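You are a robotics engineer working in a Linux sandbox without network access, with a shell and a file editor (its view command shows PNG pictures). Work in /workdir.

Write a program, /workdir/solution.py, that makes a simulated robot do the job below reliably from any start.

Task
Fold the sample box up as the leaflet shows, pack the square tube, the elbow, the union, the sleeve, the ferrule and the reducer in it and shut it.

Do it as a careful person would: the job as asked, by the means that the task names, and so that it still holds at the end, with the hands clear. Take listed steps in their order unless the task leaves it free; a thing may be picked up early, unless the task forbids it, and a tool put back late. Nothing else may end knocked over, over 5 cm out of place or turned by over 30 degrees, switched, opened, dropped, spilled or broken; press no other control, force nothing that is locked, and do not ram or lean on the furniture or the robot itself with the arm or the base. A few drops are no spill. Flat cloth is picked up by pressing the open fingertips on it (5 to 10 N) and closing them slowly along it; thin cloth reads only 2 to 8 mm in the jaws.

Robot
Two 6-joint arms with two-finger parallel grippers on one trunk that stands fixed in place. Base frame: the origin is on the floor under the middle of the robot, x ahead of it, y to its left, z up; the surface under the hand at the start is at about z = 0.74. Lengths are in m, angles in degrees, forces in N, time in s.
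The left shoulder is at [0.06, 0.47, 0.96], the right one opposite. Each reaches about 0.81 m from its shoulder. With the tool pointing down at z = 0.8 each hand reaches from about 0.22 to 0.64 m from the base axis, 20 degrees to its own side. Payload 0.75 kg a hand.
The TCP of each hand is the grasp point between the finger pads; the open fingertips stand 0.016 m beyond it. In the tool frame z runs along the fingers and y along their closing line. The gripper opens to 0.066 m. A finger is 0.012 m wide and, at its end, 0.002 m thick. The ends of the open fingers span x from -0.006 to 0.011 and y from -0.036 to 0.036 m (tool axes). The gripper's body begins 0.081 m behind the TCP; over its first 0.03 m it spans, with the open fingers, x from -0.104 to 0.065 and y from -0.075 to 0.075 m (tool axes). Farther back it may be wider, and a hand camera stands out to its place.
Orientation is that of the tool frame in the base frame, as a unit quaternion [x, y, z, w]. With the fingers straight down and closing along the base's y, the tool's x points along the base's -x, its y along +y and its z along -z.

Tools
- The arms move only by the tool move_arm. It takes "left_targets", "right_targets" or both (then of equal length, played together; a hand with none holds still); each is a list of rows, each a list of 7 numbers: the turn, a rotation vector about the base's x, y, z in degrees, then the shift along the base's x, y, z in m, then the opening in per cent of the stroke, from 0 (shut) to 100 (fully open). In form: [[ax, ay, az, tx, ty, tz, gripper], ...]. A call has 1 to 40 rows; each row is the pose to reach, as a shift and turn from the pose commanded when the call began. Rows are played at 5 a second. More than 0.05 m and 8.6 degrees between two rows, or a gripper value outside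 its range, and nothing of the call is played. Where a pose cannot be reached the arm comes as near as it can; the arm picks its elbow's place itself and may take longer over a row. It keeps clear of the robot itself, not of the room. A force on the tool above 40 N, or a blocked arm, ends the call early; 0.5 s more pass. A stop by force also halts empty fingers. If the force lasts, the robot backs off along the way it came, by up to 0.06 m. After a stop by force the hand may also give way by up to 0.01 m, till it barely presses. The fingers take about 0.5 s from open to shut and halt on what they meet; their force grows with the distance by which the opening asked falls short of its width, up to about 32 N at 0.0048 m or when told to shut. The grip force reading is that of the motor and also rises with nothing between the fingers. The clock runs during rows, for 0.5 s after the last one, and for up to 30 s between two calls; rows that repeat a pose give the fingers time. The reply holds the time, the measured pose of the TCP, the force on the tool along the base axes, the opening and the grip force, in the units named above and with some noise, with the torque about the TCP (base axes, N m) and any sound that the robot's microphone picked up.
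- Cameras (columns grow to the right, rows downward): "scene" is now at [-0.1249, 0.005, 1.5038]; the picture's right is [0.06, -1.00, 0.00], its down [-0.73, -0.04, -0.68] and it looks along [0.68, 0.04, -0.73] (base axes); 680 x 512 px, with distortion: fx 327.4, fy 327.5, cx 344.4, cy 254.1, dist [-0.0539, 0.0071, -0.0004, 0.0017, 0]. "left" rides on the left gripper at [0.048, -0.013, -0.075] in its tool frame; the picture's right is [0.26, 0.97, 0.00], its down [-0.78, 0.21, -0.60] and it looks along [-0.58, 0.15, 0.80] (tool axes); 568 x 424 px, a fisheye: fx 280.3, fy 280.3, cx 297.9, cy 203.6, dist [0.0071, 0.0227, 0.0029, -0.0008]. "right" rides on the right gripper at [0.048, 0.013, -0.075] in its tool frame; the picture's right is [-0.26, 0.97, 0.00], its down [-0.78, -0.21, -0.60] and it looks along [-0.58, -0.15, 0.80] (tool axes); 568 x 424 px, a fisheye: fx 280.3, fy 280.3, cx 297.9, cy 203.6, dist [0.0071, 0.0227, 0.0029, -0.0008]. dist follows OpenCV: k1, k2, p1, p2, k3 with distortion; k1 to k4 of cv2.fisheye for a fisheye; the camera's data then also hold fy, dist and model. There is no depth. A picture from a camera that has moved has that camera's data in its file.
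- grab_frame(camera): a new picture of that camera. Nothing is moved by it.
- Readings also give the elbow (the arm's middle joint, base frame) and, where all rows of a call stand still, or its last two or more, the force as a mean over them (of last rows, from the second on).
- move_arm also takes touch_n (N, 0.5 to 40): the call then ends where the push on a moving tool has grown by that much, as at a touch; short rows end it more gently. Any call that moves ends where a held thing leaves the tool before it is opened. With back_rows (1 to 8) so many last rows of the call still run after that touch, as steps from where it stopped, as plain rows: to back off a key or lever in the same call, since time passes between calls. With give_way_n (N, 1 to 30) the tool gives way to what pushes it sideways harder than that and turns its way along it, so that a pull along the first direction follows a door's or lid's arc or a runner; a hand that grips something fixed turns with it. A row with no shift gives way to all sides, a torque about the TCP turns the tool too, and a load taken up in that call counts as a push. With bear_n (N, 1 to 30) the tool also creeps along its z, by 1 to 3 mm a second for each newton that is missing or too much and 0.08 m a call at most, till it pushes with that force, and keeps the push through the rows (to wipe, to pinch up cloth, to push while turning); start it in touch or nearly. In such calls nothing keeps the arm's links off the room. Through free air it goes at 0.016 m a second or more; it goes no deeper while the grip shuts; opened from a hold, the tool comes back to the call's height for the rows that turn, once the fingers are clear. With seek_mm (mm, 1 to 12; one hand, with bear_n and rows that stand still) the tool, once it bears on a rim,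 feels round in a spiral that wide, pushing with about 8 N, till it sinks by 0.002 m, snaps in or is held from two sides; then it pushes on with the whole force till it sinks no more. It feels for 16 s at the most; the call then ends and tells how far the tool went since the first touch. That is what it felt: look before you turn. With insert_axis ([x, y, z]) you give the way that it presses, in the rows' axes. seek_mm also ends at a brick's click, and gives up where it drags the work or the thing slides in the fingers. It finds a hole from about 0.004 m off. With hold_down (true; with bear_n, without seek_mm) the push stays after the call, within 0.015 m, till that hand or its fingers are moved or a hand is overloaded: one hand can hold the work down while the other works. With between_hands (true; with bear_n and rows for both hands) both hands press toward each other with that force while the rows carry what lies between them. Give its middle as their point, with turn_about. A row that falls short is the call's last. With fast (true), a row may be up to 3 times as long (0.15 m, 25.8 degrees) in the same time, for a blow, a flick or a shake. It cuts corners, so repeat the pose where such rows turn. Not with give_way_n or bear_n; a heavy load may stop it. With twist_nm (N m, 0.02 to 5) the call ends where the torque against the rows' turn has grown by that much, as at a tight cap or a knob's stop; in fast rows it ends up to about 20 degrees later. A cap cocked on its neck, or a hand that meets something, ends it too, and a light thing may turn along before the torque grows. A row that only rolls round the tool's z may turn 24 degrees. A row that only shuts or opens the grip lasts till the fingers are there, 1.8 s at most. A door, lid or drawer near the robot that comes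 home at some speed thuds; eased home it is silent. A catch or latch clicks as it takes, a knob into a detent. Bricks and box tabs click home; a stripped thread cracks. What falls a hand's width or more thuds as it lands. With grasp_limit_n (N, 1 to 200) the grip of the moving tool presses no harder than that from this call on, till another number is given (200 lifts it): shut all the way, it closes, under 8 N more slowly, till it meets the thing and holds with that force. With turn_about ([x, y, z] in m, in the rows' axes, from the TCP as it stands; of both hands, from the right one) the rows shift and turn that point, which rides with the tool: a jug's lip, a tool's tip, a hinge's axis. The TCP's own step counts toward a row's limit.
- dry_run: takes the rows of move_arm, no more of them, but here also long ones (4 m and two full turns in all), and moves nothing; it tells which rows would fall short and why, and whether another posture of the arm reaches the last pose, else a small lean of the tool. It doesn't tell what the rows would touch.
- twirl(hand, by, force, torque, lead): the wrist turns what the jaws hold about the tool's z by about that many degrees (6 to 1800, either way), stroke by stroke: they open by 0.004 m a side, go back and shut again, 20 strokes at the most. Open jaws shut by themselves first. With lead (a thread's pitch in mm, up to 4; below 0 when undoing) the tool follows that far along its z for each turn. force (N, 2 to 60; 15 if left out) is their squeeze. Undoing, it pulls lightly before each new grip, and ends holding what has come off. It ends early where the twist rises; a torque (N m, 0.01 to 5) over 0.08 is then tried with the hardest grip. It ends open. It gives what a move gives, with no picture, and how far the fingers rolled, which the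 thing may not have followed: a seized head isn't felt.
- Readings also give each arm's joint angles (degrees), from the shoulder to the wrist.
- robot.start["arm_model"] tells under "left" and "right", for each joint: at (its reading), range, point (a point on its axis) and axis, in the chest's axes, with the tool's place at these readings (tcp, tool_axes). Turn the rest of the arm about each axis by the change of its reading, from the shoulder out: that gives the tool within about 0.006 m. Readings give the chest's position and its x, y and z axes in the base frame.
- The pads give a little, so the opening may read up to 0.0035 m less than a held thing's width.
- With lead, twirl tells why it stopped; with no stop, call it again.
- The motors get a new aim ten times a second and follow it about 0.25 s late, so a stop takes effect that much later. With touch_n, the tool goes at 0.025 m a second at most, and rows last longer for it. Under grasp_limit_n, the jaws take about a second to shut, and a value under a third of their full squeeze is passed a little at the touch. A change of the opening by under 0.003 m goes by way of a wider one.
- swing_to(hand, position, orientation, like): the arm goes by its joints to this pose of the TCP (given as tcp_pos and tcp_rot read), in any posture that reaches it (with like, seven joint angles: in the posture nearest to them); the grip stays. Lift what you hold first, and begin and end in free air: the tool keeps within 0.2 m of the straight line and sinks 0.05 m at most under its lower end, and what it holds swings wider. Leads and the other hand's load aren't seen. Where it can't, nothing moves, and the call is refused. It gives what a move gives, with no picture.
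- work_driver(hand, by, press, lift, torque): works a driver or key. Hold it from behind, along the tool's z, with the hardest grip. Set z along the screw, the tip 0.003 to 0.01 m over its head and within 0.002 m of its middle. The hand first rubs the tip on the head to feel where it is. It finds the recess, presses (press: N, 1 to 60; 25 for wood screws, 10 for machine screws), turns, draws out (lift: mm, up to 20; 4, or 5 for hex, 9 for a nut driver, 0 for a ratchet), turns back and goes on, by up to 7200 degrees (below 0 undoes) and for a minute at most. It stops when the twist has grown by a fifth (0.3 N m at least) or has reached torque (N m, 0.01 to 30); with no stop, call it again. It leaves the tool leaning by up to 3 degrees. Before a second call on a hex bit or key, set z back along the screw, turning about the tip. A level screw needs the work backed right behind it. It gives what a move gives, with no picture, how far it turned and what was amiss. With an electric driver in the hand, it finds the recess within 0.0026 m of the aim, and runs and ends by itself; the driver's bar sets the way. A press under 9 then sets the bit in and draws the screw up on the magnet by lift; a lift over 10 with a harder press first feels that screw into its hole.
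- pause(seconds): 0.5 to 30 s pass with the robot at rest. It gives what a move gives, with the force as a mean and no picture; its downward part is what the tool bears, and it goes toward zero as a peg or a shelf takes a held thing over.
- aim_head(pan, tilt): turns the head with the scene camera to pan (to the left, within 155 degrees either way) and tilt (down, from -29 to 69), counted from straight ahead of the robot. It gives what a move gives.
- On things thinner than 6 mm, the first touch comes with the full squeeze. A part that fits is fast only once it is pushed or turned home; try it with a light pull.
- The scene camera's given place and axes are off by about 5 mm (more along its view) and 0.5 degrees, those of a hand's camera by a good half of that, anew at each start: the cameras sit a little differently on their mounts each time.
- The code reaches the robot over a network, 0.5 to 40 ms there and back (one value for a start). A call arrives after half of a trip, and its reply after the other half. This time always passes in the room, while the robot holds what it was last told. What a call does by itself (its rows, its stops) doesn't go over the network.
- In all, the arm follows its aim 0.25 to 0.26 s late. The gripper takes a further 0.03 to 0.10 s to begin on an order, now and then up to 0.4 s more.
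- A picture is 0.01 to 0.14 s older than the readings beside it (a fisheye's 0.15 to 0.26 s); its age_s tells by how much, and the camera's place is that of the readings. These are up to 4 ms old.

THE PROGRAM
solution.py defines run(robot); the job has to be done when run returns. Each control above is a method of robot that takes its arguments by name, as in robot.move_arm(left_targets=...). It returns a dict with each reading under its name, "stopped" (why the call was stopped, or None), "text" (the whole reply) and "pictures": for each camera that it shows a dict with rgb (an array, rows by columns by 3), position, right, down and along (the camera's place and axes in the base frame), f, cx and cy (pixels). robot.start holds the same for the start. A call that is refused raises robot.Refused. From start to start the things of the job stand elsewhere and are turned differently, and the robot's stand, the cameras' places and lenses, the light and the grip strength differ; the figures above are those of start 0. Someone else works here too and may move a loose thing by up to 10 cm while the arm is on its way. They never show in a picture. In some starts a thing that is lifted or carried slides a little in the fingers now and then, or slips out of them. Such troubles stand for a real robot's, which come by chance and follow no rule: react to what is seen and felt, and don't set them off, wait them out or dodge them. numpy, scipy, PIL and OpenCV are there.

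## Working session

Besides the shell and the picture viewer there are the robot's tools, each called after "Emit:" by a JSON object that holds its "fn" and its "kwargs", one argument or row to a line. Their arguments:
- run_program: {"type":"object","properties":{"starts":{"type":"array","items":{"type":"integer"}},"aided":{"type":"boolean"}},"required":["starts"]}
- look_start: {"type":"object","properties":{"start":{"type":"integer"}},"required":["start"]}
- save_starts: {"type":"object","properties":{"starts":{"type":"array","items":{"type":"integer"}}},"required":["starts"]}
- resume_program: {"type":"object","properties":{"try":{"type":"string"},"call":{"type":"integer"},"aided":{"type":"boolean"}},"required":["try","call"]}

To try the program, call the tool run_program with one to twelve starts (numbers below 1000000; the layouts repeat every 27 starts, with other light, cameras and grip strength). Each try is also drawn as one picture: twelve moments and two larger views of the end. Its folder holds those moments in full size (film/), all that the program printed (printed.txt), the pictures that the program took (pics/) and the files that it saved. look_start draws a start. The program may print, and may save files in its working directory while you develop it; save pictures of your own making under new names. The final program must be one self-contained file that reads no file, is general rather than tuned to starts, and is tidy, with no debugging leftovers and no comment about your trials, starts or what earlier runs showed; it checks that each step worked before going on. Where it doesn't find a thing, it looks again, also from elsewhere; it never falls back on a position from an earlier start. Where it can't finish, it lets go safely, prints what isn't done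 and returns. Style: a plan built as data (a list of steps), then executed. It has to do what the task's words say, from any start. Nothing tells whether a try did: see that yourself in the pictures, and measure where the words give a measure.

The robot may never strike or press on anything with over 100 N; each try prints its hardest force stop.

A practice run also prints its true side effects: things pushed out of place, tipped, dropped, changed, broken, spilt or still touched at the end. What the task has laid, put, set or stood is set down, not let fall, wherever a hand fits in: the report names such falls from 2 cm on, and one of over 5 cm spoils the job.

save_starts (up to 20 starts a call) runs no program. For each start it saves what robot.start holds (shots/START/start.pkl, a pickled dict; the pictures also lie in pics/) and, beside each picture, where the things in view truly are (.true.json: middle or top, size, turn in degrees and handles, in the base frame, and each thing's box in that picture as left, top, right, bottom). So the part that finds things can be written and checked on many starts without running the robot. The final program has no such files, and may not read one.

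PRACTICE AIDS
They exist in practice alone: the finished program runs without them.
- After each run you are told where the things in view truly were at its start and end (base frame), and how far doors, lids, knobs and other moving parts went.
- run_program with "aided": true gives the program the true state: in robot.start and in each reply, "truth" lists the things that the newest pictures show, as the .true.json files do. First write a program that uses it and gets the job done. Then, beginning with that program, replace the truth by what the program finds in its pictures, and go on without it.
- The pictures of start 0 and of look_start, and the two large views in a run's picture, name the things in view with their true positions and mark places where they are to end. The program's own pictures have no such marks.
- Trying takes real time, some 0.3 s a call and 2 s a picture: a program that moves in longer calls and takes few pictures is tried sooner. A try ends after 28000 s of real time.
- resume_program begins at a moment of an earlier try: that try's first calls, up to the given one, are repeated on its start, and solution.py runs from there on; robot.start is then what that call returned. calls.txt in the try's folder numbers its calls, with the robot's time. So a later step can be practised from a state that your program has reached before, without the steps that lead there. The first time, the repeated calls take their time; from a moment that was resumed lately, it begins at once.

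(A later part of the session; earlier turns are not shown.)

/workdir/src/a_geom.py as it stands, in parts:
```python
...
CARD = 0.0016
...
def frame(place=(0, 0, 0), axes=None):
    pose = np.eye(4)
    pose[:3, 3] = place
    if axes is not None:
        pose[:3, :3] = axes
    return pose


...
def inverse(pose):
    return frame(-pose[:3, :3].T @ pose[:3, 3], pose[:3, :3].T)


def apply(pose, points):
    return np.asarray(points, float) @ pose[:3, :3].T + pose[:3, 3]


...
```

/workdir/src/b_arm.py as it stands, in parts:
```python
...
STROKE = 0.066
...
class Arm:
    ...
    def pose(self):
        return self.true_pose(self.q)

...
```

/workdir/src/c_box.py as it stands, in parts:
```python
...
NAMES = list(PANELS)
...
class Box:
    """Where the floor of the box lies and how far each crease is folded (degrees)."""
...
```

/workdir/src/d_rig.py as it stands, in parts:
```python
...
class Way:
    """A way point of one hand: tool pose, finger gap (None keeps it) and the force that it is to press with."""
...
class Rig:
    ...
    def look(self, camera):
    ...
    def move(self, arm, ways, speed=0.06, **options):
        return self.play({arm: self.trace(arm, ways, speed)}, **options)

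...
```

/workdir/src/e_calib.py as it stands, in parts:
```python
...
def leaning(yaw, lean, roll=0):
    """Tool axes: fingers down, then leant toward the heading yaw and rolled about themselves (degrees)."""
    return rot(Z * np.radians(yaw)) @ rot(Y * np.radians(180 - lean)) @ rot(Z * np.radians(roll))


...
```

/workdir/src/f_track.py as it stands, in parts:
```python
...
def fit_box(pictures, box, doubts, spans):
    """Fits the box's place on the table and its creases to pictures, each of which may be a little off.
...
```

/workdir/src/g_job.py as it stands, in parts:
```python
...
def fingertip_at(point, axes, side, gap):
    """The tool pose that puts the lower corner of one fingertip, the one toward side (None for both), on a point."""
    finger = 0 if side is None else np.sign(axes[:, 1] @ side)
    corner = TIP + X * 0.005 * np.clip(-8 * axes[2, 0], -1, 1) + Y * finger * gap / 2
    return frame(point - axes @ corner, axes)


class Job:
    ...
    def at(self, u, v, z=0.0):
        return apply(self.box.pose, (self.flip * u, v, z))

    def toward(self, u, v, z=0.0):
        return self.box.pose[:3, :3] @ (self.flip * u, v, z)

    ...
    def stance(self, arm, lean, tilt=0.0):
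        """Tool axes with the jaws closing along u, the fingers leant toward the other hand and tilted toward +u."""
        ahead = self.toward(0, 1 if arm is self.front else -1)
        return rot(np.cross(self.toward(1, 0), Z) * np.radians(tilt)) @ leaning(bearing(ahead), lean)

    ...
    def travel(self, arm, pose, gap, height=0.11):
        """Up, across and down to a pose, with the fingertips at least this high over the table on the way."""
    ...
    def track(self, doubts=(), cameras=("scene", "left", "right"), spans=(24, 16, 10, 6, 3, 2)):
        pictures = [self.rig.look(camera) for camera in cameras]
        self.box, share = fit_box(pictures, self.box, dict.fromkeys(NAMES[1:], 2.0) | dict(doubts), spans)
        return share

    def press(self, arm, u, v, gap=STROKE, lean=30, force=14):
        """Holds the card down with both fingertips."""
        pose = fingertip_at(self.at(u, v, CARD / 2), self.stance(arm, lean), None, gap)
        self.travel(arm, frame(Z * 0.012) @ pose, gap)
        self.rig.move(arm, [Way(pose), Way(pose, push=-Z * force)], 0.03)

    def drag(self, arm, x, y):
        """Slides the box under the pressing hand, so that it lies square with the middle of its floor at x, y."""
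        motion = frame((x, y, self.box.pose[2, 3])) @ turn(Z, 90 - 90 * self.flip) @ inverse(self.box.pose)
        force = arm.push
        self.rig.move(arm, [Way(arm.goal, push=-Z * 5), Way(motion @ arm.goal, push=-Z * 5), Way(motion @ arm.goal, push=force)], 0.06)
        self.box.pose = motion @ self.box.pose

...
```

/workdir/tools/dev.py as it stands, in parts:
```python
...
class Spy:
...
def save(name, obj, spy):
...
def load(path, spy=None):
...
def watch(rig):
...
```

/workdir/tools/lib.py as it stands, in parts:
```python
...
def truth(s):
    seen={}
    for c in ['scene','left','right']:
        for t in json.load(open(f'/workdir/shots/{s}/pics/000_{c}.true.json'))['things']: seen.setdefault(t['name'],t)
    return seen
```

```bash
cd /workdir; cat src/e_calib.py src/f_track.py src/g_job.py tools/dev.py tools/build.py tools/lib.py; for f in exp/e2.py exp/e3.py exp/e4.py exp/e5.py exp/e6.py; do echo "## $f"; cat $f; done
```

```text
# ---------------------------------------------------------------- calibration

def leaning(yaw, lean, roll=0):
    """Tool axes: fingers down, then leant toward the heading yaw and rolled about themselves (degrees)."""
    return rot(Z * np.radians(yaw)) @ rot(Y * np.radians(180 - lean)) @ rot(Z * np.radians(roll))


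def fit_arms(arms, pictures, pose):
    """Fits the arms' joint offsets, the cameras' mounts and the blank's pose to pictures of the flat blank."""
    mounts = {side: fit_mount(pictures[side], side) for side in arms}

    def unpack(values):
        blank = shifted(pose, np.r_[0, 0, values[24], values[25:27], 0])
        return blank, {side: (values[12 * i:12 * i + 6], mounts[side] @ twist(values[12 * i + 6:12 * i + 12]))
                       for i, side in enumerate(arms)}

    def misfit(values, views):
        blank, models = unpack(values)
        rows = [values / np.array(([0.015, 0.012, 0.012, 0.05, 0.02, 0.08] + [0.005] * 3 + [0.0007] * 3) * 2 + [0.03, 0.02, 0.02])]
        for side, q, seen, root in views:
            expected = inverse(arms[side].chain(q + models[side][0])[0] @ models[side][1]) @ blank
            rows.append(root @ np.r_[rotvec(expected[:3, :3] @ seen[:3, :3].T), expected[:3, 3] - seen[:3, 3]])
        return np.concatenate(rows)

    values = np.zeros(27)
    for spans, rolls, least in (((45, 35, 25, 16, 10, 6, 3, 3), (0, -6, 6), 0.7), ((14, 9, 6, 3, 3), (0,), 0.7), ((6, 3, 2), (0,), 0.75)):
        blank, models = unpack(values)
        views = []
        for side, arm in arms.items():
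            for picture in pictures[side]:
                for roll in rolls:
                    picture.pose = arm.chain(picture.q + models[side][0])[0] @ turn(Z, roll) @ models[side][1]
                    found, information, share = fit_view(picture, Box(blank), spans)
                    if share > least:
                        axes = np.kron(np.eye(2), picture.pose[:3, :3].T)
                        seen = inverse(picture.pose) @ found
                        spread = axes @ np.linalg.inv(information + np.eye(6)) @ axes.T * 9 + np.diag([0.003] * 3 + [0.0008] * 3) ** 2
                        views.append((side, picture.q, seen, np.linalg.cholesky(np.linalg.inv(spread)).T))
                        break
        values = least_squares(misfit, values, args=(views,), x_scale=0.01, loss="soft_l1").x
    blank, models = unpack(values)
    for side, arm in arms.items():
        arm.offsets, arm.mount = models[side]
        arm.goal = arm.pose
    return blank, {side: sum(view[0] == side for view in views) for side in arms}


# ---------------------------------------------------------------- following the box

def fit_box(pictures, box, doubts, spans):
    """Fits the box's place on the table and its creases to pictures, each of which may be a little off.

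    doubts gives for each crease how many degrees it may differ from the angle that the box has now.
    Gives the fitted box and the share of its edges that the pictures confirm.
    """
    creases, guess = list(doubts), box
    box, size = Box(box.pose, box.angles), 6 + len(doubts)
    prior = 1 / np.r_[1e-4, 1e-4, 0.3, 0.05, 0.05, 1e-5, np.radians(list(doubts.values())),
                      np.tile([0.006] * 3 + [0.002] * 3, len(pictures))] ** 2
    errors, share = np.zeros((len(pictures), 6)), 0.0
    for span in spans:
        matches = [match_edges(picture, Box(shifted(box.pose, error), box.angles), span * (1 if picture.fisheye else 0.4) + 1)
                   for picture, error in zip(pictures, errors)]
        for _ in range(3):
            state = np.r_[np.zeros(6), np.radians([box.angles[name] - guess.angles[name] for name in creases]), errors.ravel()]
            information, pull, fits = np.diag(prior), -prior * state, [[False]]
            for index, (picture, match) in enumerate(zip(pictures, matches)):
                if len(match[0]):
                    misfit, slopes = edge_equations(picture, Box(shifted(box.pose, errors[index]), box.angles), match, creases)
                    weight = match[4] / (1 + (misfit / (0.2 * span + 0.3)) ** 2) / (1 + 0.3 * span)
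                    columns = np.r_[:size, size + 6 * index + np.arange(6)]
                    slopes = np.hstack([slopes, slopes[:, :6]])
                    information[np.ix_(columns, columns)] += slopes.T @ (slopes * weight[:, None])
                    pull[columns] += slopes.T @ (weight * misfit)
                    fits.append((np.abs(misfit) < 1.5) & (match[4] > 0))
            step = np.linalg.solve(information, pull)
            box.pose = shifted(box.pose, step[:6] * [0, 0, 1, 1, 1, 0])
            box.angles |= {name: box.angles[name] + np.degrees(change) for name, change in zip(creases, step[6:])}
            errors += step[size:].reshape(-1, 6)
            share = np.concatenate(fits).mean()
    return box, share


# ---------------------------------------------------------------- the job

def springs_to(angle):
    """Where a crease comes to rest that was folded this far."""
    return 0.6 * max(angle - 15, 0)


def fingertip_at(point, axes, side, gap):
    """The tool pose that puts the lower corner of one fingertip, the one toward side (None for both), on a point."""
    finger = 0 if side is None else np.sign(axes[:, 1] @ side)
    corner = TIP + X * 0.005 * np.clip(-8 * axes[2, 0], -1, 1) + Y * finger * gap / 2
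    return frame(point - axes @ corner, axes)


class Job:
    """The folding and packing. Places on the box are given as u (away from the robot), v (toward the lid) and height."""

    def __init__(self, robot):
        self.rig = Rig(robot)
        self.box = self.flip = self.front = self.rear = None

    def at(self, u, v, z=0.0):
        return apply(self.box.pose, (self.flip * u, v, z))

    def toward(self, u, v, z=0.0):
        return self.box.pose[:3, :3] @ (self.flip * u, v, z)

    def named(self, panel, u):
        return panel + "-+"[self.flip * u > 0]

    def stance(self, arm, lean, tilt=0.0):
        """Tool axes with the jaws closing along u, the fingers leant toward the other hand and tilted toward +u."""
        ahead = self.toward(0, 1 if arm is self.front else -1)
        return rot(np.cross(self.toward(1, 0), Z) * np.radians(tilt)) @ leaning(bearing(ahead), lean)

    def crosswise(self, arm, lean, tilt=0.0):
        """The same with the jaws closing along v."""
        ahead = self.toward(0, 1 if arm is self.front else -1)
        return rot(np.cross(ahead, Z) * np.radians(lean)) @ leaning(bearing(self.toward(1, 0)), tilt)

    def travel(self, arm, pose, gap, height=0.11):
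        """Up, across and down to a pose, with the fingertips at least this high over the table on the way."""
        rig = self.rig

        def lifted(pose, gap):
            return frame(Z * max(TABLE + height - apply(pose, finger_points(gap))[..., 2].min(), 0)) @ pose

        rows = rig.trace(arm, [Way(lifted(arm.goal, arm.opening))], 0.12)
        rows += rig.glide(arm, rig.posture(arm, lifted(pose, gap)), gap, rows[-1][0])
        rows += rig.trace(arm, [Way(pose, gap)], 0.12, rows[-1])
        rig.play({arm: rows})

    def track(self, doubts=(), cameras=("scene", "left", "right"), spans=(24, 16, 10, 6, 3, 2)):
        pictures = [self.rig.look(camera) for camera in cameras]
        self.box, share = fit_box(pictures, self.box, dict.fromkeys(NAMES[1:], 2.0) | dict(doubts), spans)
        return share

    def press(self, arm, u, v, gap=STROKE, lean=30, force=14):
        """Holds the card down with both fingertips."""
        pose = fingertip_at(self.at(u, v, CARD / 2), self.stance(arm, lean), None, gap)
        self.travel(arm, frame(Z * 0.012) @ pose, gap)
        self.rig.move(arm, [Way(pose), Way(pose, push=-Z * force)], 0.03)

    def drag(self, arm, x, y):
        """Slides the box under the pressing hand, so that it lies square with the middle of its floor at x, y."""
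        motion = frame((x, y, self.box.pose[2, 3])) @ turn(Z, 90 - 90 * self.flip) @ inverse(self.box.pose)
        force = arm.push
        self.rig.move(arm, [Way(arm.goal, push=-Z * 5), Way(motion @ arm.goal, push=-Z * 5), Way(motion @ arm.goal, push=force)], 0.06)
        self.box.pose = motion @ self.box.pose

    def swing_up(self, arm, hinge, out, width, axes, angle, lift=True):
        """Lifts a flat panel by its edge with the inside of one finger and folds it over to the angle."""
        def way(degrees, radius, press=0.0):
            along = out * np.cos(np.radians(degrees)) + Z * np.sin(np.radians(degrees))
            behind = out * np.sin(np.radians(degrees)) - Z * np.cos(np.radians(degrees))
            return Way(fingertip_at(hinge + along * radius + behind * CARD / 2, axes, out, STROKE), push=-along * press)

        inner = width - 0.012
        beside, edge = way(0, width + 0.007).pose, way(0, width).pose
        self.travel(arm, frame(Z * 0.008) @ beside, STROKE)
        self.rig.move(arm, [Way(beside, push=-Z * 1.5)], 0.025, rest=0)
        for force in (4, 6, 8):
            self.rig.move(arm, [Way(edge, push=-Z * 1.5 - out * force)], 0.025)
            print("short", force, (arm.pose - edge)[:3, 3] @ out)
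            self.probe("edge")
        for a in (2, 4, 6):
            self.rig.move(arm, [way(a, width, 5)], 0.01)
            self.probe(a)
        self.rig.move(arm, [way(10, width, 4)], 0.02)
        self.probe("10")
        self.rig.move(arm, [way(20, width - 0.001, 3)], 0.035)
        self.probe("20")
        self.rig.move(arm, [way(32, width - 0.002, 3), way(45, width - 0.005, 2),
                            way(60, inner)] + [way(a, inner) for a in np.linspace(75, angle, 7)], 0.035)
        self.probe("folded")
        self.rig.move(arm, [way(a, inner) for a in np.linspace(angle, 70, 5)[1:]], 0.06)

    def fold_side(self, u):
        name = self.named("side", u)
        self.press(self.rear, -0.015 * u, 0.05)
        self.drag(self.rear, 0.39 - 0.025 * u, 0.02 * self.front.sign)
        self.track()
        self.swing_up(self.front, self.at(0.101 * u, -0.045), self.toward(u, 0), 0.0543, self.stance(self.front, 25, -9 * u), 172)
        self.box.angles |= {name: 87, self.named("front ear", u): -30, self.named("back ear", u): -30}
        self.travel(self.front, frame(Z * 0.05) @ self.front.goal, STROKE, 0)
        self.track({name: 10, self.named("front ear", u): 15, self.named("back ear", u): 15})

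    def fold_ear(self, u, v):
        """Sweeps an ear round with one finger and creases it against its side wall between both."""
        arm, name = self.front if v < 0 else self.rear, self.named("front ear" if v < 0 else "back ear", u)
        axes, height = self.stance(arm, 22), 0.03
        wall = 0.101 + height * np.cos(np.radians(self.box.angles[self.named("side", u)]))

        def way(degrees, gap=None):
            cos, sin = np.cos(np.radians(degrees)), np.sin(np.radians(degrees))
            clear = np.interp(degrees, (0, 90, 130), (0.012, 0.004, 0.002))
            across = wall - 0.034 * sin + clear * cos
            gap = gap or max(wall + 0.008 - across, 0.006)
            return Way(fingertip_at(self.at(u * across, v * (0.0722 + 0.034 * cos + clear * sin), height), axes, self.toward(-u, 0), gap), gap)

        first = min(self.box.angles[name], 60) - 22
        self.travel(arm, way(first).pose, way(first).gap)
        squeeze = fingertip_at(self.at(u * (wall + CARD / 2), v * 0.04, height), axes, self.toward(u, 0), 0.008)
        self.rig.move(arm, [way(a) for a in np.linspace(first, 150, 11)[1:]] + [Way(squeeze, 0.008)], 0.05, rest=3)
        self.probe("squeezed")
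        self.rig.move(arm, [way(a) for a in (150, 125, 100, 75)], 0.06)
        self.box.angles[name] = 90
        self.travel(arm, frame(Z * 0.05) @ arm.goal, STROKE, 0.08)
        self.track({name: 10, self.named("side", u): 5})

# ---- development helpers
import pickle, os, sys, time
from PIL import Image, ImageDraw
np.set_printoptions(precision=1, suppress=True, linewidth=200)
class Spy:
    def __init__(s, robot):
        s.r = robot; s.start = robot.start; s.Refused = robot.Refused; s.n = 0; s.truth = {}; s.log = []; s.pics = []; s.t = 0
    def __getattr__(s, name):
        if name.startswith('__'): raise AttributeError(name)
        def call(**k):
            s.n += 1
            r = getattr(s.r, name)(**k)
            s.t = r.get('time', s.t)
            for t in r.get('truth', []) or []: s.truth[t['name'].replace('sample box ', '')] = dict(t, call=s.n)
            known = ('time','left_','right_','chest','head pan','left joints allow','right joints allow')
            extra = [l for l in r['text'].splitlines() if not l.startswith(known)] if name != 'grab_frame' else []
            if extra or r['stopped']: print(f'  [{s.n} {name} t={s.t}]', str(extra)[:230])
            s.log.append((s.n, name, k, {a: b for a, b in r.items() if a not in ('pictures', 'text')}))
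            return r
        return call
    def tr(s):
        b = s.truth.get('sample box', {})
        return f"box {b.get('centre')} {b.get('yaw')} t{b.get('tilt')} " + ' '.join(f"{n}={t['now']:.0f}" for n, t in sorted(s.truth.items()) if 'now' in t and t['call'] >= s.n - 3 and abs(t['now']) > .5)
def save(name, obj, spy):
    rig = obj if isinstance(obj, Rig) else obj.rig
    r = rig.robot; rig.robot = None
    def plain(o, top=False):
        if isinstance(o, np.ndarray): return o
        if isinstance(o, Arm) and not top: return ('__arm__', o.side)
        if isinstance(o, Rig): return ('__obj__', 'Rig', {k: {s: plain(a, True) for s, a in v.items()} if k == 'arms' else plain(v) for k, v in o.__dict__.items()})
        if type(o).__module__ == Rig.__module__ and not callable(o): return ('__obj__', type(o).__name__, {k: plain(v) for k, v in o.__dict__.items()})
        if isinstance(o, dict): return {k: plain(v) for k, v in o.items()}
        if isinstance(o, list): return [plain(v) for v in o]
        return o
    pickle.dump((plain(obj), spy.n), open(f'{name}.pkl', 'wb')); rig.robot = r
    print(f'== saved {name} after call {spy.n} t={spy.t}')
def load(path, spy=None):
    def back(o):
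        if isinstance(o, tuple) and len(o) == 3 and isinstance(o[0], str) and o[0] == '__obj__':
            x = object.__new__(globals()[o[1]]); x.__dict__.update({k: back(v) for k, v in o[2].items()}); return x
        if isinstance(o, dict): return {k: back(v) for k, v in o.items()}
        if isinstance(o, list): return [back(v) for v in o]
        return o
    o, n = pickle.load(open(path, 'rb')); o = back(o)
    (o if isinstance(o, Rig) else o.rig).robot = spy
    for k, v in o.__dict__.items():
        if isinstance(v, tuple) and len(v) == 2 and isinstance(v[0], str) and v[0] == '__arm__': o.__dict__[k] = o.rig.arms[v[1]]
    if spy: spy.n = n
    return o
def overlay(pic, box, name, crop=None, scale=2):
    im = Image.fromarray(pic.rgb).resize((pic.rgb.shape[1] * scale, pic.rgb.shape[0] * scale), Image.BICUBIC); d = ImageDraw.Draw(im)
    if box is not None:
        m = match_edges(pic, box, 2); fr = np.array(list(box.frames().values()))[m[0]]
        for u, v in (pic.project(np.einsum('nij,nj->ni', fr[:, :3, :3], m[1]) + fr[:, :3, 3]) + .5) * scale - .5: d.ellipse([u - .7, v - .7, u + .7, v + .7], fill=(0, 255, 255))
    if pic.fisheye: im = im.rotate(180)
    elif box is not None:
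        u, v = pic.project(apply(box.pose, [0, .04, .03])) * scale; im = im.crop((u - 150 * scale, v - 112 * scale, u + 150 * scale, v + 112 * scale))
    im.save(name)
def hand_cloud(gap):
    g=lambda x,y,z: np.array(np.meshgrid(*[np.linspace(a,b,max(2,int((b-a)/.015)+1)) for a,b in (x,y,z)])).reshape(3,-1).T
    return np.vstack([finger_points(gap).reshape(-1,3),g((-.033,.033),(-.075,.075),(-.115,-.081)),g((-.104,-.04),(-.022,.022),(-.135,-.085)),g((.03,.065),(-.025,.025),(-.1,-.07)),g((-.03,.03),(-.03,.03),(-.24,-.12))])
def watch(rig):
    from scipy.spatial import cKDTree
    play=Rig.play
    def checked(self,tracks,rest=1,**k):
        for a,rows in tracks.items():
            o=[b for b in self.arms.values() if b is not a][0]; w=[]
            q=np.degrees([r[0]+a.offsets for r in rows]); tree=cKDTree(apply(o.goal,hand_cloud(o.opening)))
            P=[apply(a.true_pose(r[0]),hand_cloud(r[1])) for r in rows]
            if np.abs(q[:,4]).min()<10 or q[:,4].min()<0: w.append(f'q5 {q[:,4].min():.0f}..{q[:,4].max():.0f} q4 {q[:,3].min():.0f}..{q[:,3].max():.0f}')
            if o not in tracks:
                d=min(tree.query(p)[0].min() for p in P)
                if d<.018: w.append(f'hands {d:.3f}')
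            P=np.vstack(P); d=np.hypot(np.maximum(P[:,0]-.17,0),np.maximum(P[:,2]-.83,0)).min()
            if d<.017: w.append(f'plate {d:.3f}')
            if w: print('   !',self.robot.n+1,a.side,w,[f.name for f in __import__('traceback').extract_stack()[-4:-1]])
        return play(self,tracks,rest,**k)
    Rig.play=checked
def short(n): return n.replace('right ','R').replace('left ','L').replace(' wall','').replace('wall ','').replace('lid ','').replace('front ear','fe').replace('back ear','be')
def mine(n): return short({'+':'right ','-':'left '}.get(n[-1],'')+n.rstrip('+-'))
def report(job,tag):
    spy=job.rig.robot; b=spy.truth.get('sample box',{}); T=job.box.pose
    tr={short(n):t['now'] for n,t in spy.truth.items() if 'now' in t and t['call']>=spy.n-2}
    s=' '.join(f"{mine(n)} {a:.0f}/{tr[mine(n)]:.0f}" if mine(n) in tr else f"{mine(n)} {a:.0f}" for n,a in job.box.angles.items() if abs(a)>3 or abs(tr.get(mine(n),0))>3)
    print(f"{spy.n} {tag}: box {T[0,3]*1000:.0f} {T[1,3]*1000:.0f} {bearing(T[:3,0]):.1f}"+(f" / {b['centre'][0]*1000:.0f} {b['centre'][1]*1000:.0f} {b['yaw']:.0f} t{b['tilt']}" if b else '')+' | '+s)
def probe(job,tag,cams=('scene','left','right')):
    for c in cams: job.rig.look(c)
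    spy=job.rig.robot; b=spy.truth.get('sample box',{})
    print(f"{spy.n}  ~{tag}",b.get('centre'),b.get('yaw'),f"t{b.get('tilt')}",' '.join(f"{short(n)} {t['now']:.0f}" for n,t in spy.truth.items() if 'now' in t and t['call']>=spy.n-2 and abs(t['now'])>3),*[f"{a.side[0]} d{((a.pose-a.goal)[:3,3]*1000).round().astype(int).tolist()} F{a.force.round().astype(int).tolist()} g{a.gap*1000:.0f}" for a in job.rig.arms.values()])
Job.probe=probe
_track=Job.track
def track(job,*a,**k):
    r=_track(job,*a,**k); report(job,f'track {r:.2f}' if isinstance(r,float) else 'track'); return r
Job.track=track

def joints(job,a):
    g=a.solve(a.goal,a.q)[0]; c=a.invert(a.order,a.q)[0]
    print('     q',np.degrees(a.q).round().astype(int).tolist(),'q-goal',np.degrees(a.q-g).round(1).tolist(),'q-cmd',np.degrees(a.q-c).round(1).tolist(),'way',a.way.astype(int).tolist())
import glob,sys
s=''.join(open(f).read() for f in sorted(glob.glob('/workdir/src/[a-y]_*.py')))
if len(sys.argv)>1:
    s+=open('/workdir/tools/dev.py').read()+open(sys.argv[1]).read()
else: s+=open('/workdir/src/z_run.py').read()
open('/workdir/solution.py','w').write(s); compile(s,'solution.py','exec')
import glob,pickle,json,os,sys
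from PIL import Image,ImageDraw
for f in sorted(glob.glob('/workdir/src/[a-y]_*.py')): exec(compile(open(f).read(),f,'exec'))
np.set_printoptions(precision=4,suppress=True,linewidth=200)
def loadpic(png):
    d=json.load(open(png[:-4]+'.json')); d['rgb']=np.array(Image.open(png).convert('RGB')); return Picture(d)
def truth(s):
    seen={}
    for c in ['scene','left','right']:
        for t in json.load(open(f'/workdir/shots/{s}/pics/000_{c}.true.json'))['things']: seen.setdefault(t['name'],t)
    return seen
## exp/e2.py
def run(robot):
    spy=Spy(robot); rig=Rig(spy); A=rig.arms; t0=time.process_time()
    for a in A.values():
        rig.swing(a,rig.posture(a,frame((0.33,0.33*a.sign,1.0),leaning(0,0))))
    rig.note(spy.aim_head(pan=0,tilt=55))
    sc=rig.look('scene'); T=find_blank(sc)
    pics={s:[] for s in A}; LOG=[]
    for x,y,z,yaw,lean,roll in [(0.30,0.19,0.93,0,0,0),(0.30,0.15,0.86,-45,5,0),(0.42,0.2,0.88,-90,10,0),(0.45,0.15,0.85,-70,25,30),(0.32,0.14,0.85,0,20,40),(0.27,0.2,0.85,-45,5,-10),(0.37,0.22,0.83,-70,20,0)]:
        rig.play({a:rig.glide(a,rig.posture(a,frame((x,y*a.sign+T[1,3]*.5,z),leaning(yaw*a.sign,lean,roll*a.sign)))) for a in A.values()},rest=2)
        for s,a in A.items():
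            pics[s].append(rig.look(s)); e=a.q-a.invert(a.order,a.q)[0]
            print(s[0],'way',a.way,'q-cmd',np.degrees(e).round(2).tolist(),'tip',(a.pose-a.goal)[:3,3]*1000)
    T,n=fit_arms(A,pics,T); print(n,T[:3,3]*1000,bearing(T[:3,0]),spy.tr(),time.process_time()-t0)
    for s,a in A.items(): print(s,np.degrees(a.offsets),(a.mount-MOUNTS[s])[:3,3]*1000)
    F,_,sh=fit_view(sc,Box(T),(6,4,3,2,2)); rig.scene_error=T@inverse(F); print(sh)
    rig.blank=T; save('cal',rig,spy)
    L,R=A['left'],A['right']
    p=apply(T,[0.0,-0.23,0]); p[2]=TABLE
    pin=hand_at(p,leaning(-60,10,0))
    rig.play({L:rig.glide(L,rig.posture(L,frame(Z*.04)@pin),0)})
    for z in (10,6,4,2,0,-2,-4,-6,-8,-10,-6,-2,2,6):
        rig.move(L,[Way(frame(Z*z*.001)@pin)],speed=.02); print('z',z,(L.pose-pin)[:3,3]*1000,L.force,np.degrees(L.q-L.invert(L.order,L.q)[0]).round(2).tolist())
    pickle.dump(spy.log,open('log.pkl','wb'))
## exp/e3.py
def run(robot):
    spy=Spy(robot); rig=load('/workdir/runs/010_start12/released.pkl',spy); A=rig.arms; T=frame((.004,0,0))@rig.blank@turn(Z,-2)
    L,R=A['left'],A['right']
    bx,by=T[:3,0],T[:3,1]
    def axs(lean): return tool_axes(-bx*np.sin(np.radians(lean))-Z*np.cos(np.radians(lean)),-bx)
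    def tip(x,z,lean=10): p=apply(T,[x,-0.02,0]); p[2]=TABLE+z; return hand_at(p,axs(lean),-1,STROKE)
    def st(tag):
        p=apply(inverse(T),apply(L.pose,TIP-Y*L.gap/2)); rig.look('scene'); print(tag,'tip',p*1000,L.force,spy.tr())
    def arc(a,r,off=.001):
        c,s=np.cos(np.radians(a)),np.sin(np.radians(a))
        return Way(tip(.101+r*c+off*s,r*s-off*c))
    for top in (100,115,130,145,160,175):
        rig.move(L,[arc(a,.04) for a in range(70,top+1,15)],speed=.04); st(top); rig.look('left')
        rig.move(L,[arc(a,.04) for a in range(top-15,69,-15)]+[Way(tip(.145,.025))],speed=.04); st('released')
    save('released',rig,spy)
## exp/e4.py
def run(robot):
    spy=Spy(robot); rig=load('/workdir/runs/008_start12/cal.pkl',spy); A=rig.arms
    L,R=A['left'],A['right']
    def row(a,pose,g=100): 
        q=rig.posture(a,pose); o=a.chain(q)[0]
        return [*np.degrees(rotvec(o[:3,:3]@a.order[:3,:3].T)).tolist(),*(o[:3,3]-a.order[:3,3]).tolist(),g]
    def std(a,lam,tau=0): return rot(Y*np.radians(-tau))@leaning(-90*a.sign,lam)
    def dry(tag,**k):
        r=robot.dry_run(**k); print(tag,[l for l in r['text'].splitlines() if not l.startswith(('time','left_','right_','chest','head'))][:2])
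    rig.play({a:rig.glide(a,rig.posture(a,hand_at((.38,.2*a.sign,.85),std(a,20)))) for a in A.values()})
    for lam in (0,15,30):
        for tau in (0,10):
            dry(f'plate {lam} {tau}',left_targets=[row(L,hand_at((.3,.05,.74),std(L,lam,tau))),row(L,hand_at((.15,.05,.74),std(L,lam,tau)))])
    for l1,l2,du in ((0,0,0),(20,20,0),(30,30,0),(40,40,0),(10,35,0),(10,30,.06),(10,30,.12),(10,10,.1),(10,10,.16)):
        dry(f'hands {l1} {l2} {du}',left_targets=[row(L,hand_at((.39-du,y,.745),std(L,l1))) for y in (.2,0.0)],right_targets=[row(R,hand_at((.39,y,.745),std(R,l2))) for y in (-.2,0.0)])
    rig.play({L:rig.glide(L,rig.posture(L,hand_at((.38,.12,.80),std(L,10)))),R:rig.glide(R,rig.posture(R,hand_at((.38,-.12,.9),leaning(-90,10))))}); rig.look('right'); rig.look('scene')
## exp/e5.py
def run(robot):
    spy=Spy(robot); rig=load('/workdir/runs/008_start12/cal.pkl',spy); watch(rig)
    for a in rig.arms.values(): a.aim=a.q
    job=object.__new__(Job); job.rig=rig; job.box=Box(rig.blank); job.flip=-1; job.front,job.rear=rig.arms['left'],rig.arms['right']
    Job.probe=lambda j,t:(probe(j,t,('scene','left')),print('      ',spy.truth['left side']['now']))
    job.fold_side(1)
## exp/e6.py
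def run(robot):
    spy=Spy(robot); rig=Rig(spy); A=rig.arms; rng=np.random.default_rng(1); D=[]
    for a in A.values(): rig.swing(a,rig.posture(a,frame((0.33,0.33*a.sign,1.0),leaning(0,0))))
    for i in range(16):
        tr={}
        for a in A.values():
            while 1:
                r,h=rng.uniform(.3,.72),rng.uniform(-50,5)
                p=np.array([.06+r*np.cos(np.radians(h)),a.sign*(.47+r*np.sin(np.radians(h))),rng.uniform(.85,.9)])
                if p[0]<.3 or p[0]>.58 or p[1]*a.sign<.14: continue
                f=a.postures(frame(p,leaning(a.sign*(h+rng.uniform(-50,30)),rng.uniform(0,35),rng.uniform(-40,40))))
                f=[q for q in f if q[4]>.25 and abs(q[3])<1.3 and q[2]>.6]
                if f: break
            tr[a]=rig.glide(a,f[0])
        rig.play(tr)
        for k in range(5):
            tr={}
            for a in A.values():
                q0=a.solve(a.goal,a.q)[0]; dq=np.radians(rng.uniform(1,2.5,6))*rng.choice([-1,1],6); n=rng.choice([1,2,4])
                tr[a]=[(q0+dq*(j+1)/n,STROKE,np.zeros(3)) for j in range(n)]; a.n=n; a.q0=a.q
            r=rig.play(tr)
            for a in A.values(): D.append((a.side,a.q,a.invert(a.order,a.q)[0],a.way.copy(),a.n,a.q0,np.radians(np.array(r[a.side+'_joint angles'])[JOINTS])))
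    pickle.dump(D,open('fric.pkl','wb'))
```

View /workdir/start0/pics/000_scene.png

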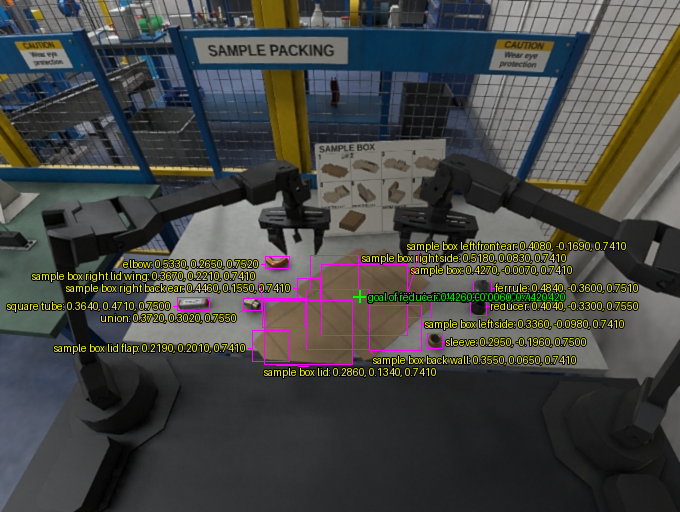

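```bash
cd /workdir; ls runs runs/020_start12 runs/020_start12/film; cat runs/020_start12/printed.txt; cat runs/020_start12/calls.txt | tail -30
```

```text
runs:
003_start7
004_start7
005_start24
005_start7
006_start7
007_start0
008_start12
009_start12
010_start12
011_start12
012_start12
013_start12
014_start12
015_start12
016_start12
017_start12
018_start12
018_start33
018_start68
019_start12
020_start12

runs/020_start12:
calls.txt
film
film.png
pics
printed.txt
solution.py

runs/020_start12/film:
00_23s.png
01_28s.png
02_36s.png
03_37s.png
04_38s.png
05_39s.png
06_42s.png
07_43s.png
08_44s.png
09_45s.png
10_54s.png
11_55s.png
31 track 0.86: box 375 23 -178.3 / 376 21 -179 t0 | 
short 4 -0.0036323610105244734
36  ~edge [0.374, 0.02, 0.741] -179.0 t0  l d[-4, 1, 1] F[23, -10, -6] g66 r d[2, -3, 0] F[6, 4, 19] g65
       0.2
short 6 -0.004836115270815504
39  ~edge [0.373, 0.02, 0.741] -178.0 t0  l d[-5, 2, 1] F[5, 4, 5] g66 r d[1, -3, 0] F[5, 3, 20] g65
       0.1
short 8 -0.008224361501885796
42  ~edge [0.369, 0.022, 0.741] -176.0 t0  l d[-8, 1, 1] F[-4, 10, 8] g66 r d[-1, -2, 0] F[4, 4, 19] g66
       0.0
45  ~2 [0.367, 0.023, 0.741] -176.0 t0  l d[-11, -4, 0] F[4, 0, -5] g66 r d[-2, -2, 0] F[5, 5, 21] g66
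       -0.0
48  ~4 [0.367, 0.023, 0.741] -176.0 t0  l d[-13, -5, 0] F[13, -9, -6] g66 r d[-2, -2, 0] F[4, 4, 20] g66
       -0.0
51  ~6 [0.367, 0.023, 0.741] -176.0 t0  l d[-13, -5, -2] F[16, -10, -6] g66 r d[-2, -2, 0] F[5, 4, 19] g66
       -0.0
54  ~10 [0.367, 0.023, 0.741] -176.0 t0  l d[-13, -5, -3] F[16, -13, -6] g66 r d[-2, -2, 0] F[4, 4, 21] g66
       -0.0
57  ~20 [0.367, 0.023, 0.741] -176.0 t0  l d[-8, -3, -3] F[17, -12, -7] g66 r d[-2, -2, 0] F[4, 4, 19] g66
       -0.0
60  ~folded [0.367, 0.023, 0.741] -176.0 t0  l d[0, 1, 1] F[3, -2, 4] g66 r d[-2, -3, 0] F[2, 4, 20] g66
       -0.0
65 track 0.75: box 366 25 -175.3 / 367 23 -176 t0 | Lside 85/-0 Lfe -50/0 Lbe -28/0
36 37.2 s grab_frame
37 38.2 s move_arm
38 38.2 s grab_frame
39 38.3 s grab_frame
40 39.3 s move_arm
41 39.3 s grab_frame
42 39.4 s grab_frame
43 40.4 s move_arm
44 40.4 s grab_frame
45 40.5 s grab_frame
46 41.5 s move_arm
47 41.5 s grab_frame
48 41.6 s grab_frame
49 42.6 s move_arm
50 42.6 s grab_frame
51 42.7 s grab_frame
52 43.7 s move_arm
53 43.7 s grab_frame
54 43.8 s grab_frame
55 45.0 s move_arm
56 45.0 s grab_frame
57 45.1 s grab_frame
58 50.0 s move_arm
59 50.1 s grab_frame
60 50.1 s grab_frame
61 52.6 s move_arm
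62 54.3 s move_arm
63 54.4 s grab_frame
64 54.5 s grab_frame
65 54.5 s grab_frame
```

```bash
cd /workdir; cat > exp/e7.py <<'EOF'
def run(robot):
    spy=Spy(robot); rig=load('/workdir/runs/008_start12/cal.pkl',spy); watch(rig)
    for a in rig.arms.values(): a.aim=a.q
    job=object.__new__(Job); job.rig=rig; job.box=Box(rig.blank); job.flip=-1; job.front,job.rear=rig.arms['left'],rig.arms['right']
    F,K=job.front,job.rear
    job.travel(F,frame((.4,.25,.9),leaning(-60,10)),STROKE)
    job.press(K,-0.05,0.0,lean=35)
    job.drag(K,0.36,0.05)
    job.track()
    save('pinned',job,spy)
    for lean,tilt,down,inw in [(25,9,5,5),(25,0,5,5),(25,-10,5,5),(10,0,5,5),(10,-10,5,5),(0,-15,5,5),(25,0,8,5),(25,0,3,5),(25,0,5,8),(25,0,5,3),(25,20,5,5),(15,9,5,5)]:
        out=job.toward(1,0); axes=job.stance(F,lean,-tilt)
        def P(du,z): return fingertip_at(job.at(.1553+du,-.02,z-CARD/2),axes,out,STROKE)
        def rel(): 
            d=(F.pose@inverse(P(0,0))); p=job.at(.1553,-.02,-CARD/2); e=apply(d,p)-p; return f'{e@out*1000:.1f},{e@job.toward(0,1)*1000:.0f},{e[2]*1000:.1f}'
        try:
            job.travel(F,P(.008,.01),STROKE,0.015)
            rig.move(F,[Way(P(.008,0),push=-Z*down)],.03); s=rel()
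            rig.move(F,[Way(P(0,0),push=-Z*down-out*(.6*down+inw/2)),Way(P(0,0),push=-Z*down-out*(.6*down+inw))],.015); s+=' | '+rel()
            rig.move(F,[Way(P(0,0),push=-out*inw),Way(P(-.001,.01),push=-out*inw+Z*1)],.015); s+=' | '+rel()
            rig.look('scene'); a=spy.truth['left side']['now']; b=spy.truth['sample box']
            print((lean,tilt,down,inw),s,'angle',a,b['centre'][:2],b['yaw'])
            rig.move(F,[Way(P(.01,.012))],.05)
            job.box,_=fit_box([rig.look('scene'),rig.look('left')],job.box,dict.fromkeys(NAMES[1:],1.),(10,6,3,2))
        except Trouble as e: print((lean,tilt),e)
EOF
python3 tools/build.py exp/e7.py
```

```text
(no output)
```

Emit:
{"fn": "resume_program", "kwargs": {
  "try": "runs/008_start12",
  "call": 25,
  "aided": true
}}

```text
start 12: the program ran to its end; ended at 130 s after 103 calls; force stops 0; side effects: sample box is still touched; picture: runs/021_start12/film.png
truly, at the start (base frame, m): sample box middle [0.409, 0.037, 0.741], turned -180.0 degrees; square tube middle [0.642, 0.426, 0.75], turned 44.0 degrees; sample box inside top [0.409, 0.036, 0.742], turned -180.0 degrees; elbow middle [0.422, 0.386, 0.752], turned -74.0 degrees; union middle [0.674, 0.343, 0.755], turned -92.0 degrees; sleeve middle [0.631, -0.371, 0.75], turned 3.0 degrees; ferrule middle [0.408, -0.326, 0.751], turned -142.0 degrees; reducer middle [0.309, -0.344, 0.755], turned -159.0 degrees; sample box inner wall middle [0.408, 0.198, 0.741], turned to -0.0 degrees (shut 90.0, open 0.0); sample box wall top middle [0.408, 0.169, 0.741], turned to -0.0 degrees (shut 90.0, open 0.0); sample box front wall middle [0.408, 0.139, 0.741], turned to -0.0 degrees (shut 90.0, open 0.0); sample box right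 lid wing middle [0.292, -0.167, 0.741], turned to 0.0 degrees (shut 90.0, open 0.0); sample box right front ear middle [0.281, 0.138, 0.741], turned to -0.0 degrees (shut 90.0, open 0.0); sample box right back ear middle [0.282, -0.064, 0.741], turned to 0.0 degrees (shut 90.0, open 0.0); sample box lid middle [0.41, -0.162, 0.741], turned to 0.0 degrees (shut 90.0, open 0.0); sample box back wall middle [0.41, -0.064, 0.741], turned to -0.0 degrees (shut 90.0, open 0.0)
truly, at the end (base frame, m): sample box middle [0.357, 0.051, 0.741], turned -176.0 degrees; sample box inside top [0.357, 0.05, 0.742], turned -176.0 degrees; elbow middle [0.422, 0.386, 0.752], turned -74.0 degrees; union middle [0.674, 0.343, 0.755], turned -92.0 degrees; sleeve middle [0.631, -0.371, 0.75], turned 3.0 degrees; ferrule middle [0.408, -0.326, 0.751], turned -142.0 degrees; reducer middle [0.309, -0.344, 0.755], turned -159.0 degrees; sample box left side middle [0.485, 0.059, 0.741], turned to -0.3 degrees (shut 90.0, open 0.0); sample box right side middle [0.229, 0.043, 0.741], turned to 0.1 degrees (shut 90.0, open 0.0); sample box left front ear middle [0.478, 0.161, 0.741], turned to 0.1 degrees (shut 90.0, open 0.0); sample box back wall middle [0.363, -0.05, 0.741], turned to 0.2 degrees (shut 90.0, open 0.0); sample box front wall middle [0.35, 0.153, 0.741], turned to 0.1 degrees (shut 90.0, open 0.0); sample box right back ear middle [0.236, -0.058, 0.741], turned to 0.1 degrees (shut 90.0, open 0.0); sample box left back ear middle [0.491, -0.041, 0.741], turned to 0.1 degrees (shut 90.0, open 0.0); sample box right front ear middle [0.223, 0.144, 0.741], turned to -0.0 degrees (shut 90.0, open 0.0); sample box wall top middle [0.348, 0.182, 0.741], turned to -0.0 degrees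 (shut 90.0, open 0.0)
truly, parts that move: sample box inner wall turns from 90 (shut) to 0 (open) degrees: -0 at the start, -0 to -0 on the way, 0 at the end; sample box wall top turns from 90 (shut) to 0 (open) degrees: -0 at the start, -0 to -0 on the way, -0 at the end; sample box front wall turns from 90 (shut) to 0 (open) degrees: -0 at the start, -0 to 0.2 on the way, 0.1 at the end; sample box right lid wing turns from 90 (shut) to 0 (open) degrees: 0 at the start, 0 to 0 on the way, 0 at the end; sample box right front ear turns from 90 (shut) to 0 (open) degrees: -0 at the start, -0 to -0 on the way, -0 at the end; sample box right back ear turns from 90 (shut) to 0 (open) degrees: 0 at the start, 0 to 0.1 on the way, 0.1 at the end; sample box lid turns from 90 (shut) to 0 (open) degrees: 0 at the start, 0 to 0 on the way, 0 at the end; sample box back wall turns from 90 (shut) to 0 (open) degrees: -0 at the start, -0 to 0.2 on the way, 0.2 at the end
32 track 0.88: box 375 47 -178.0 / 376 44 -179 t0 | 
== saved pinned after call 32 t=32.6
(25, 9, 5, 5) 8.6,-5,-0.3 | -6.6,-1,0.1 | -18.3,8,8.5 angle -0.0 [0.371, 0.046] -178.0
(25, 0, 5, 5) 4.7,-3,0.5 | -4.2,-3,0.1 | -16.6,7,7.5 angle 0.8 [0.368, 0.046] -178.0
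(25, -10, 5, 5) 12.1,4,13.3 | 5.6,-3,12.3 | -11.8,6,12.4 angle 0.1 [0.364, 0.048] -178.0
(10, 0, 5, 5) 6.6,-0,0.9 | -4.3,-2,-0.7 | -19.0,8,6.8 angle 0.9 [0.362, 0.049] -177.0
(10, -10, 5, 5) 6.6,0,12.5 | -4.8,4,10.8 | -12.6,7,12.0 angle 0.9 [0.362, 0.049] -177.0
   ! 73 left ['hands 0.010'] ['<module>', 'run', 'travel']
   ! 74 left ['hands 0.009'] ['<module>', 'run', 'move']
   ! 75 left ['hands 0.011'] ['<module>', 'run', 'move']
   ! 76 left ['hands 0.011'] ['<module>', 'run', 'move']
(0, -15, 5, 5) 9.3,4,18.5 | 0.7,5,17.2 | -9.9,9,18.0 angle 0.9 [0.362, 0.049] -177.0
   ! 78 left ['hands 0.010'] ['<module>', 'run', 'move']
   ! 81 left ['hands 0.016'] ['<module>', 'run', 'travel']
(25, 0, 8, 5) 6.0,-4,0.8 | -4.0,-5,0.1 | -17.5,6,5.5 angle -0.0 [0.36, 0.049] -177.0
(25, 0, 3, 5) 5.9,-1,1.1 | -7.1,1,1.4 | -16.1,6,7.6 angle -0.0 [0.36, 0.049] -177.0
(25, 0, 5, 8) 4.4,-2,1.0 | -4.1,-3,0.0 | -26.3,11,5.2 angle 0.7 [0.358, 0.05] -177.0
(25, 0, 5, 3) 6.5,-3,0.7 | -1.5,-2,1.3 | -10.5,4,10.0 angle -0.1 [0.358, 0.05] -177.0
(25, 20, 5, 5) 9.6,-4,0.1 | -1.8,-4,0.4 | -15.3,7,10.8 angle -0.2 [0.357, 0.051] -177.0
(15, 9, 5, 5) 5.4,-4,-0.6 | -2.3,-4,-0.1 | -18.9,9,10.0 angle -0.3 [0.357, 0.051] -176.0
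```

View /workdir/runs/021_start12/film.png

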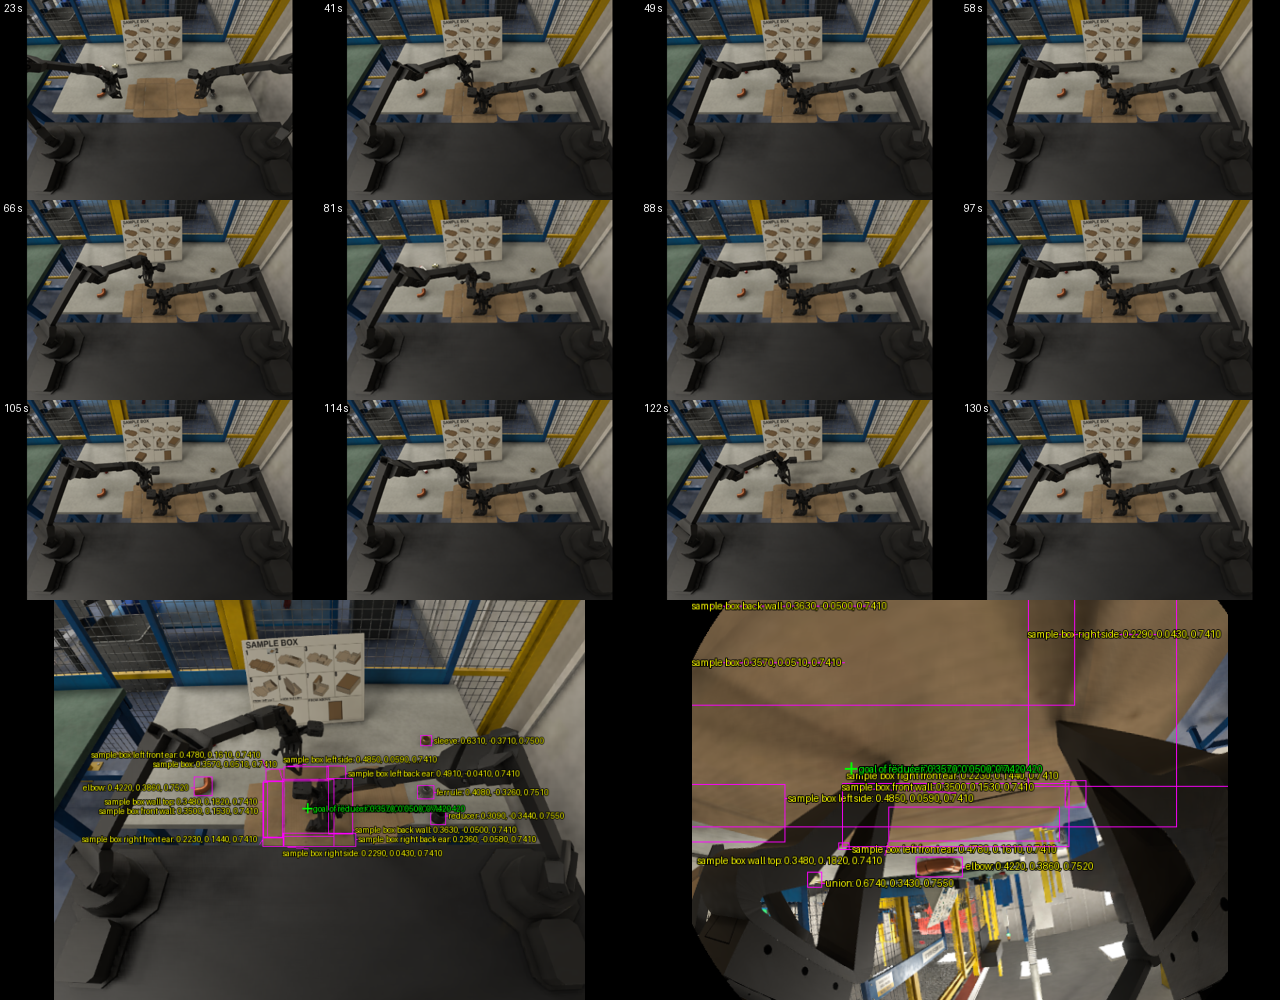

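```bash
cd /workdir; cat > exp/e7.py <<'EOF'
def run(robot):
    spy=Spy(robot); job=load('/workdir/runs/021_start12/pinned.pkl',spy); rig=job.rig
    F,K=job.front,job.rear
    job.drag(K,0.36,0.14)
    job.track()
    save('pinned',job,spy)
    for lean,tilt,down,inw in [(0,9,4,4),(0,9,4,2),(0,9,4,7),(0,4,4,4),(0,18,4,4),(5,9,4,4),(-5,9,4,4),(10,9,4,4),(-12,9,4,4),(25,9,4,2),(25,4,4,4),(0,28,4,4)]:
        out=job.toward(1,0); axes=job.stance(F,lean,-tilt)
        def P(du,z): return fingertip_at(job.at(.1553+du,-.04,z-CARD/2),axes,out,STROKE)
        def rel(): 
            d=(F.pose@inverse(P(0,0))); p=job.at(.1553,-.04,-CARD/2); e=apply(d,p)-p; return f'{e@out*1000:.1f},{e@job.toward(0,1)*1000:.0f},{e[2]*1000:.1f}'
        def ang(): rig.look('scene'); return f" <{spy.truth['left side']['now']}>"
        try:
            job.travel(F,P(.006,.01),STROKE,0.015)
            rig.move(F,[Way(P(.006,0),push=-Z*down)],.03); s=''
            rig.move(F,[Way(P(0,0),push=-Z*down-out*(.6*down+inw/2)),Way(P(0,0),push=-Z*down-out*(.6*down+inw))],.015); s+=rel()+ang()
            rig.move(F,[Way(P(0,0),push=-out*inw),Way(P(0,.003),push=-out*inw)],.01); s+=' | '+rel()+ang()
            rig.move(F,[Way(P(-.001,.01),push=-out*inw+Z*1)],.015); s+=' | '+rel()+ang()
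            b=spy.truth['sample box']
            print((lean,tilt,down,inw),s,b['centre'][:2],b['yaw'])
            rig.move(F,[Way(P(.012,.012))],.05)
            job.box,_=fit_box([rig.look('scene'),rig.look('left')],job.box,dict.fromkeys(NAMES[1:],1.),(10,6,3,2))
        except Trouble as e: print((lean,tilt),e)
EOF
python3 tools/build.py exp/e7.py
```

```text
(no output)
```

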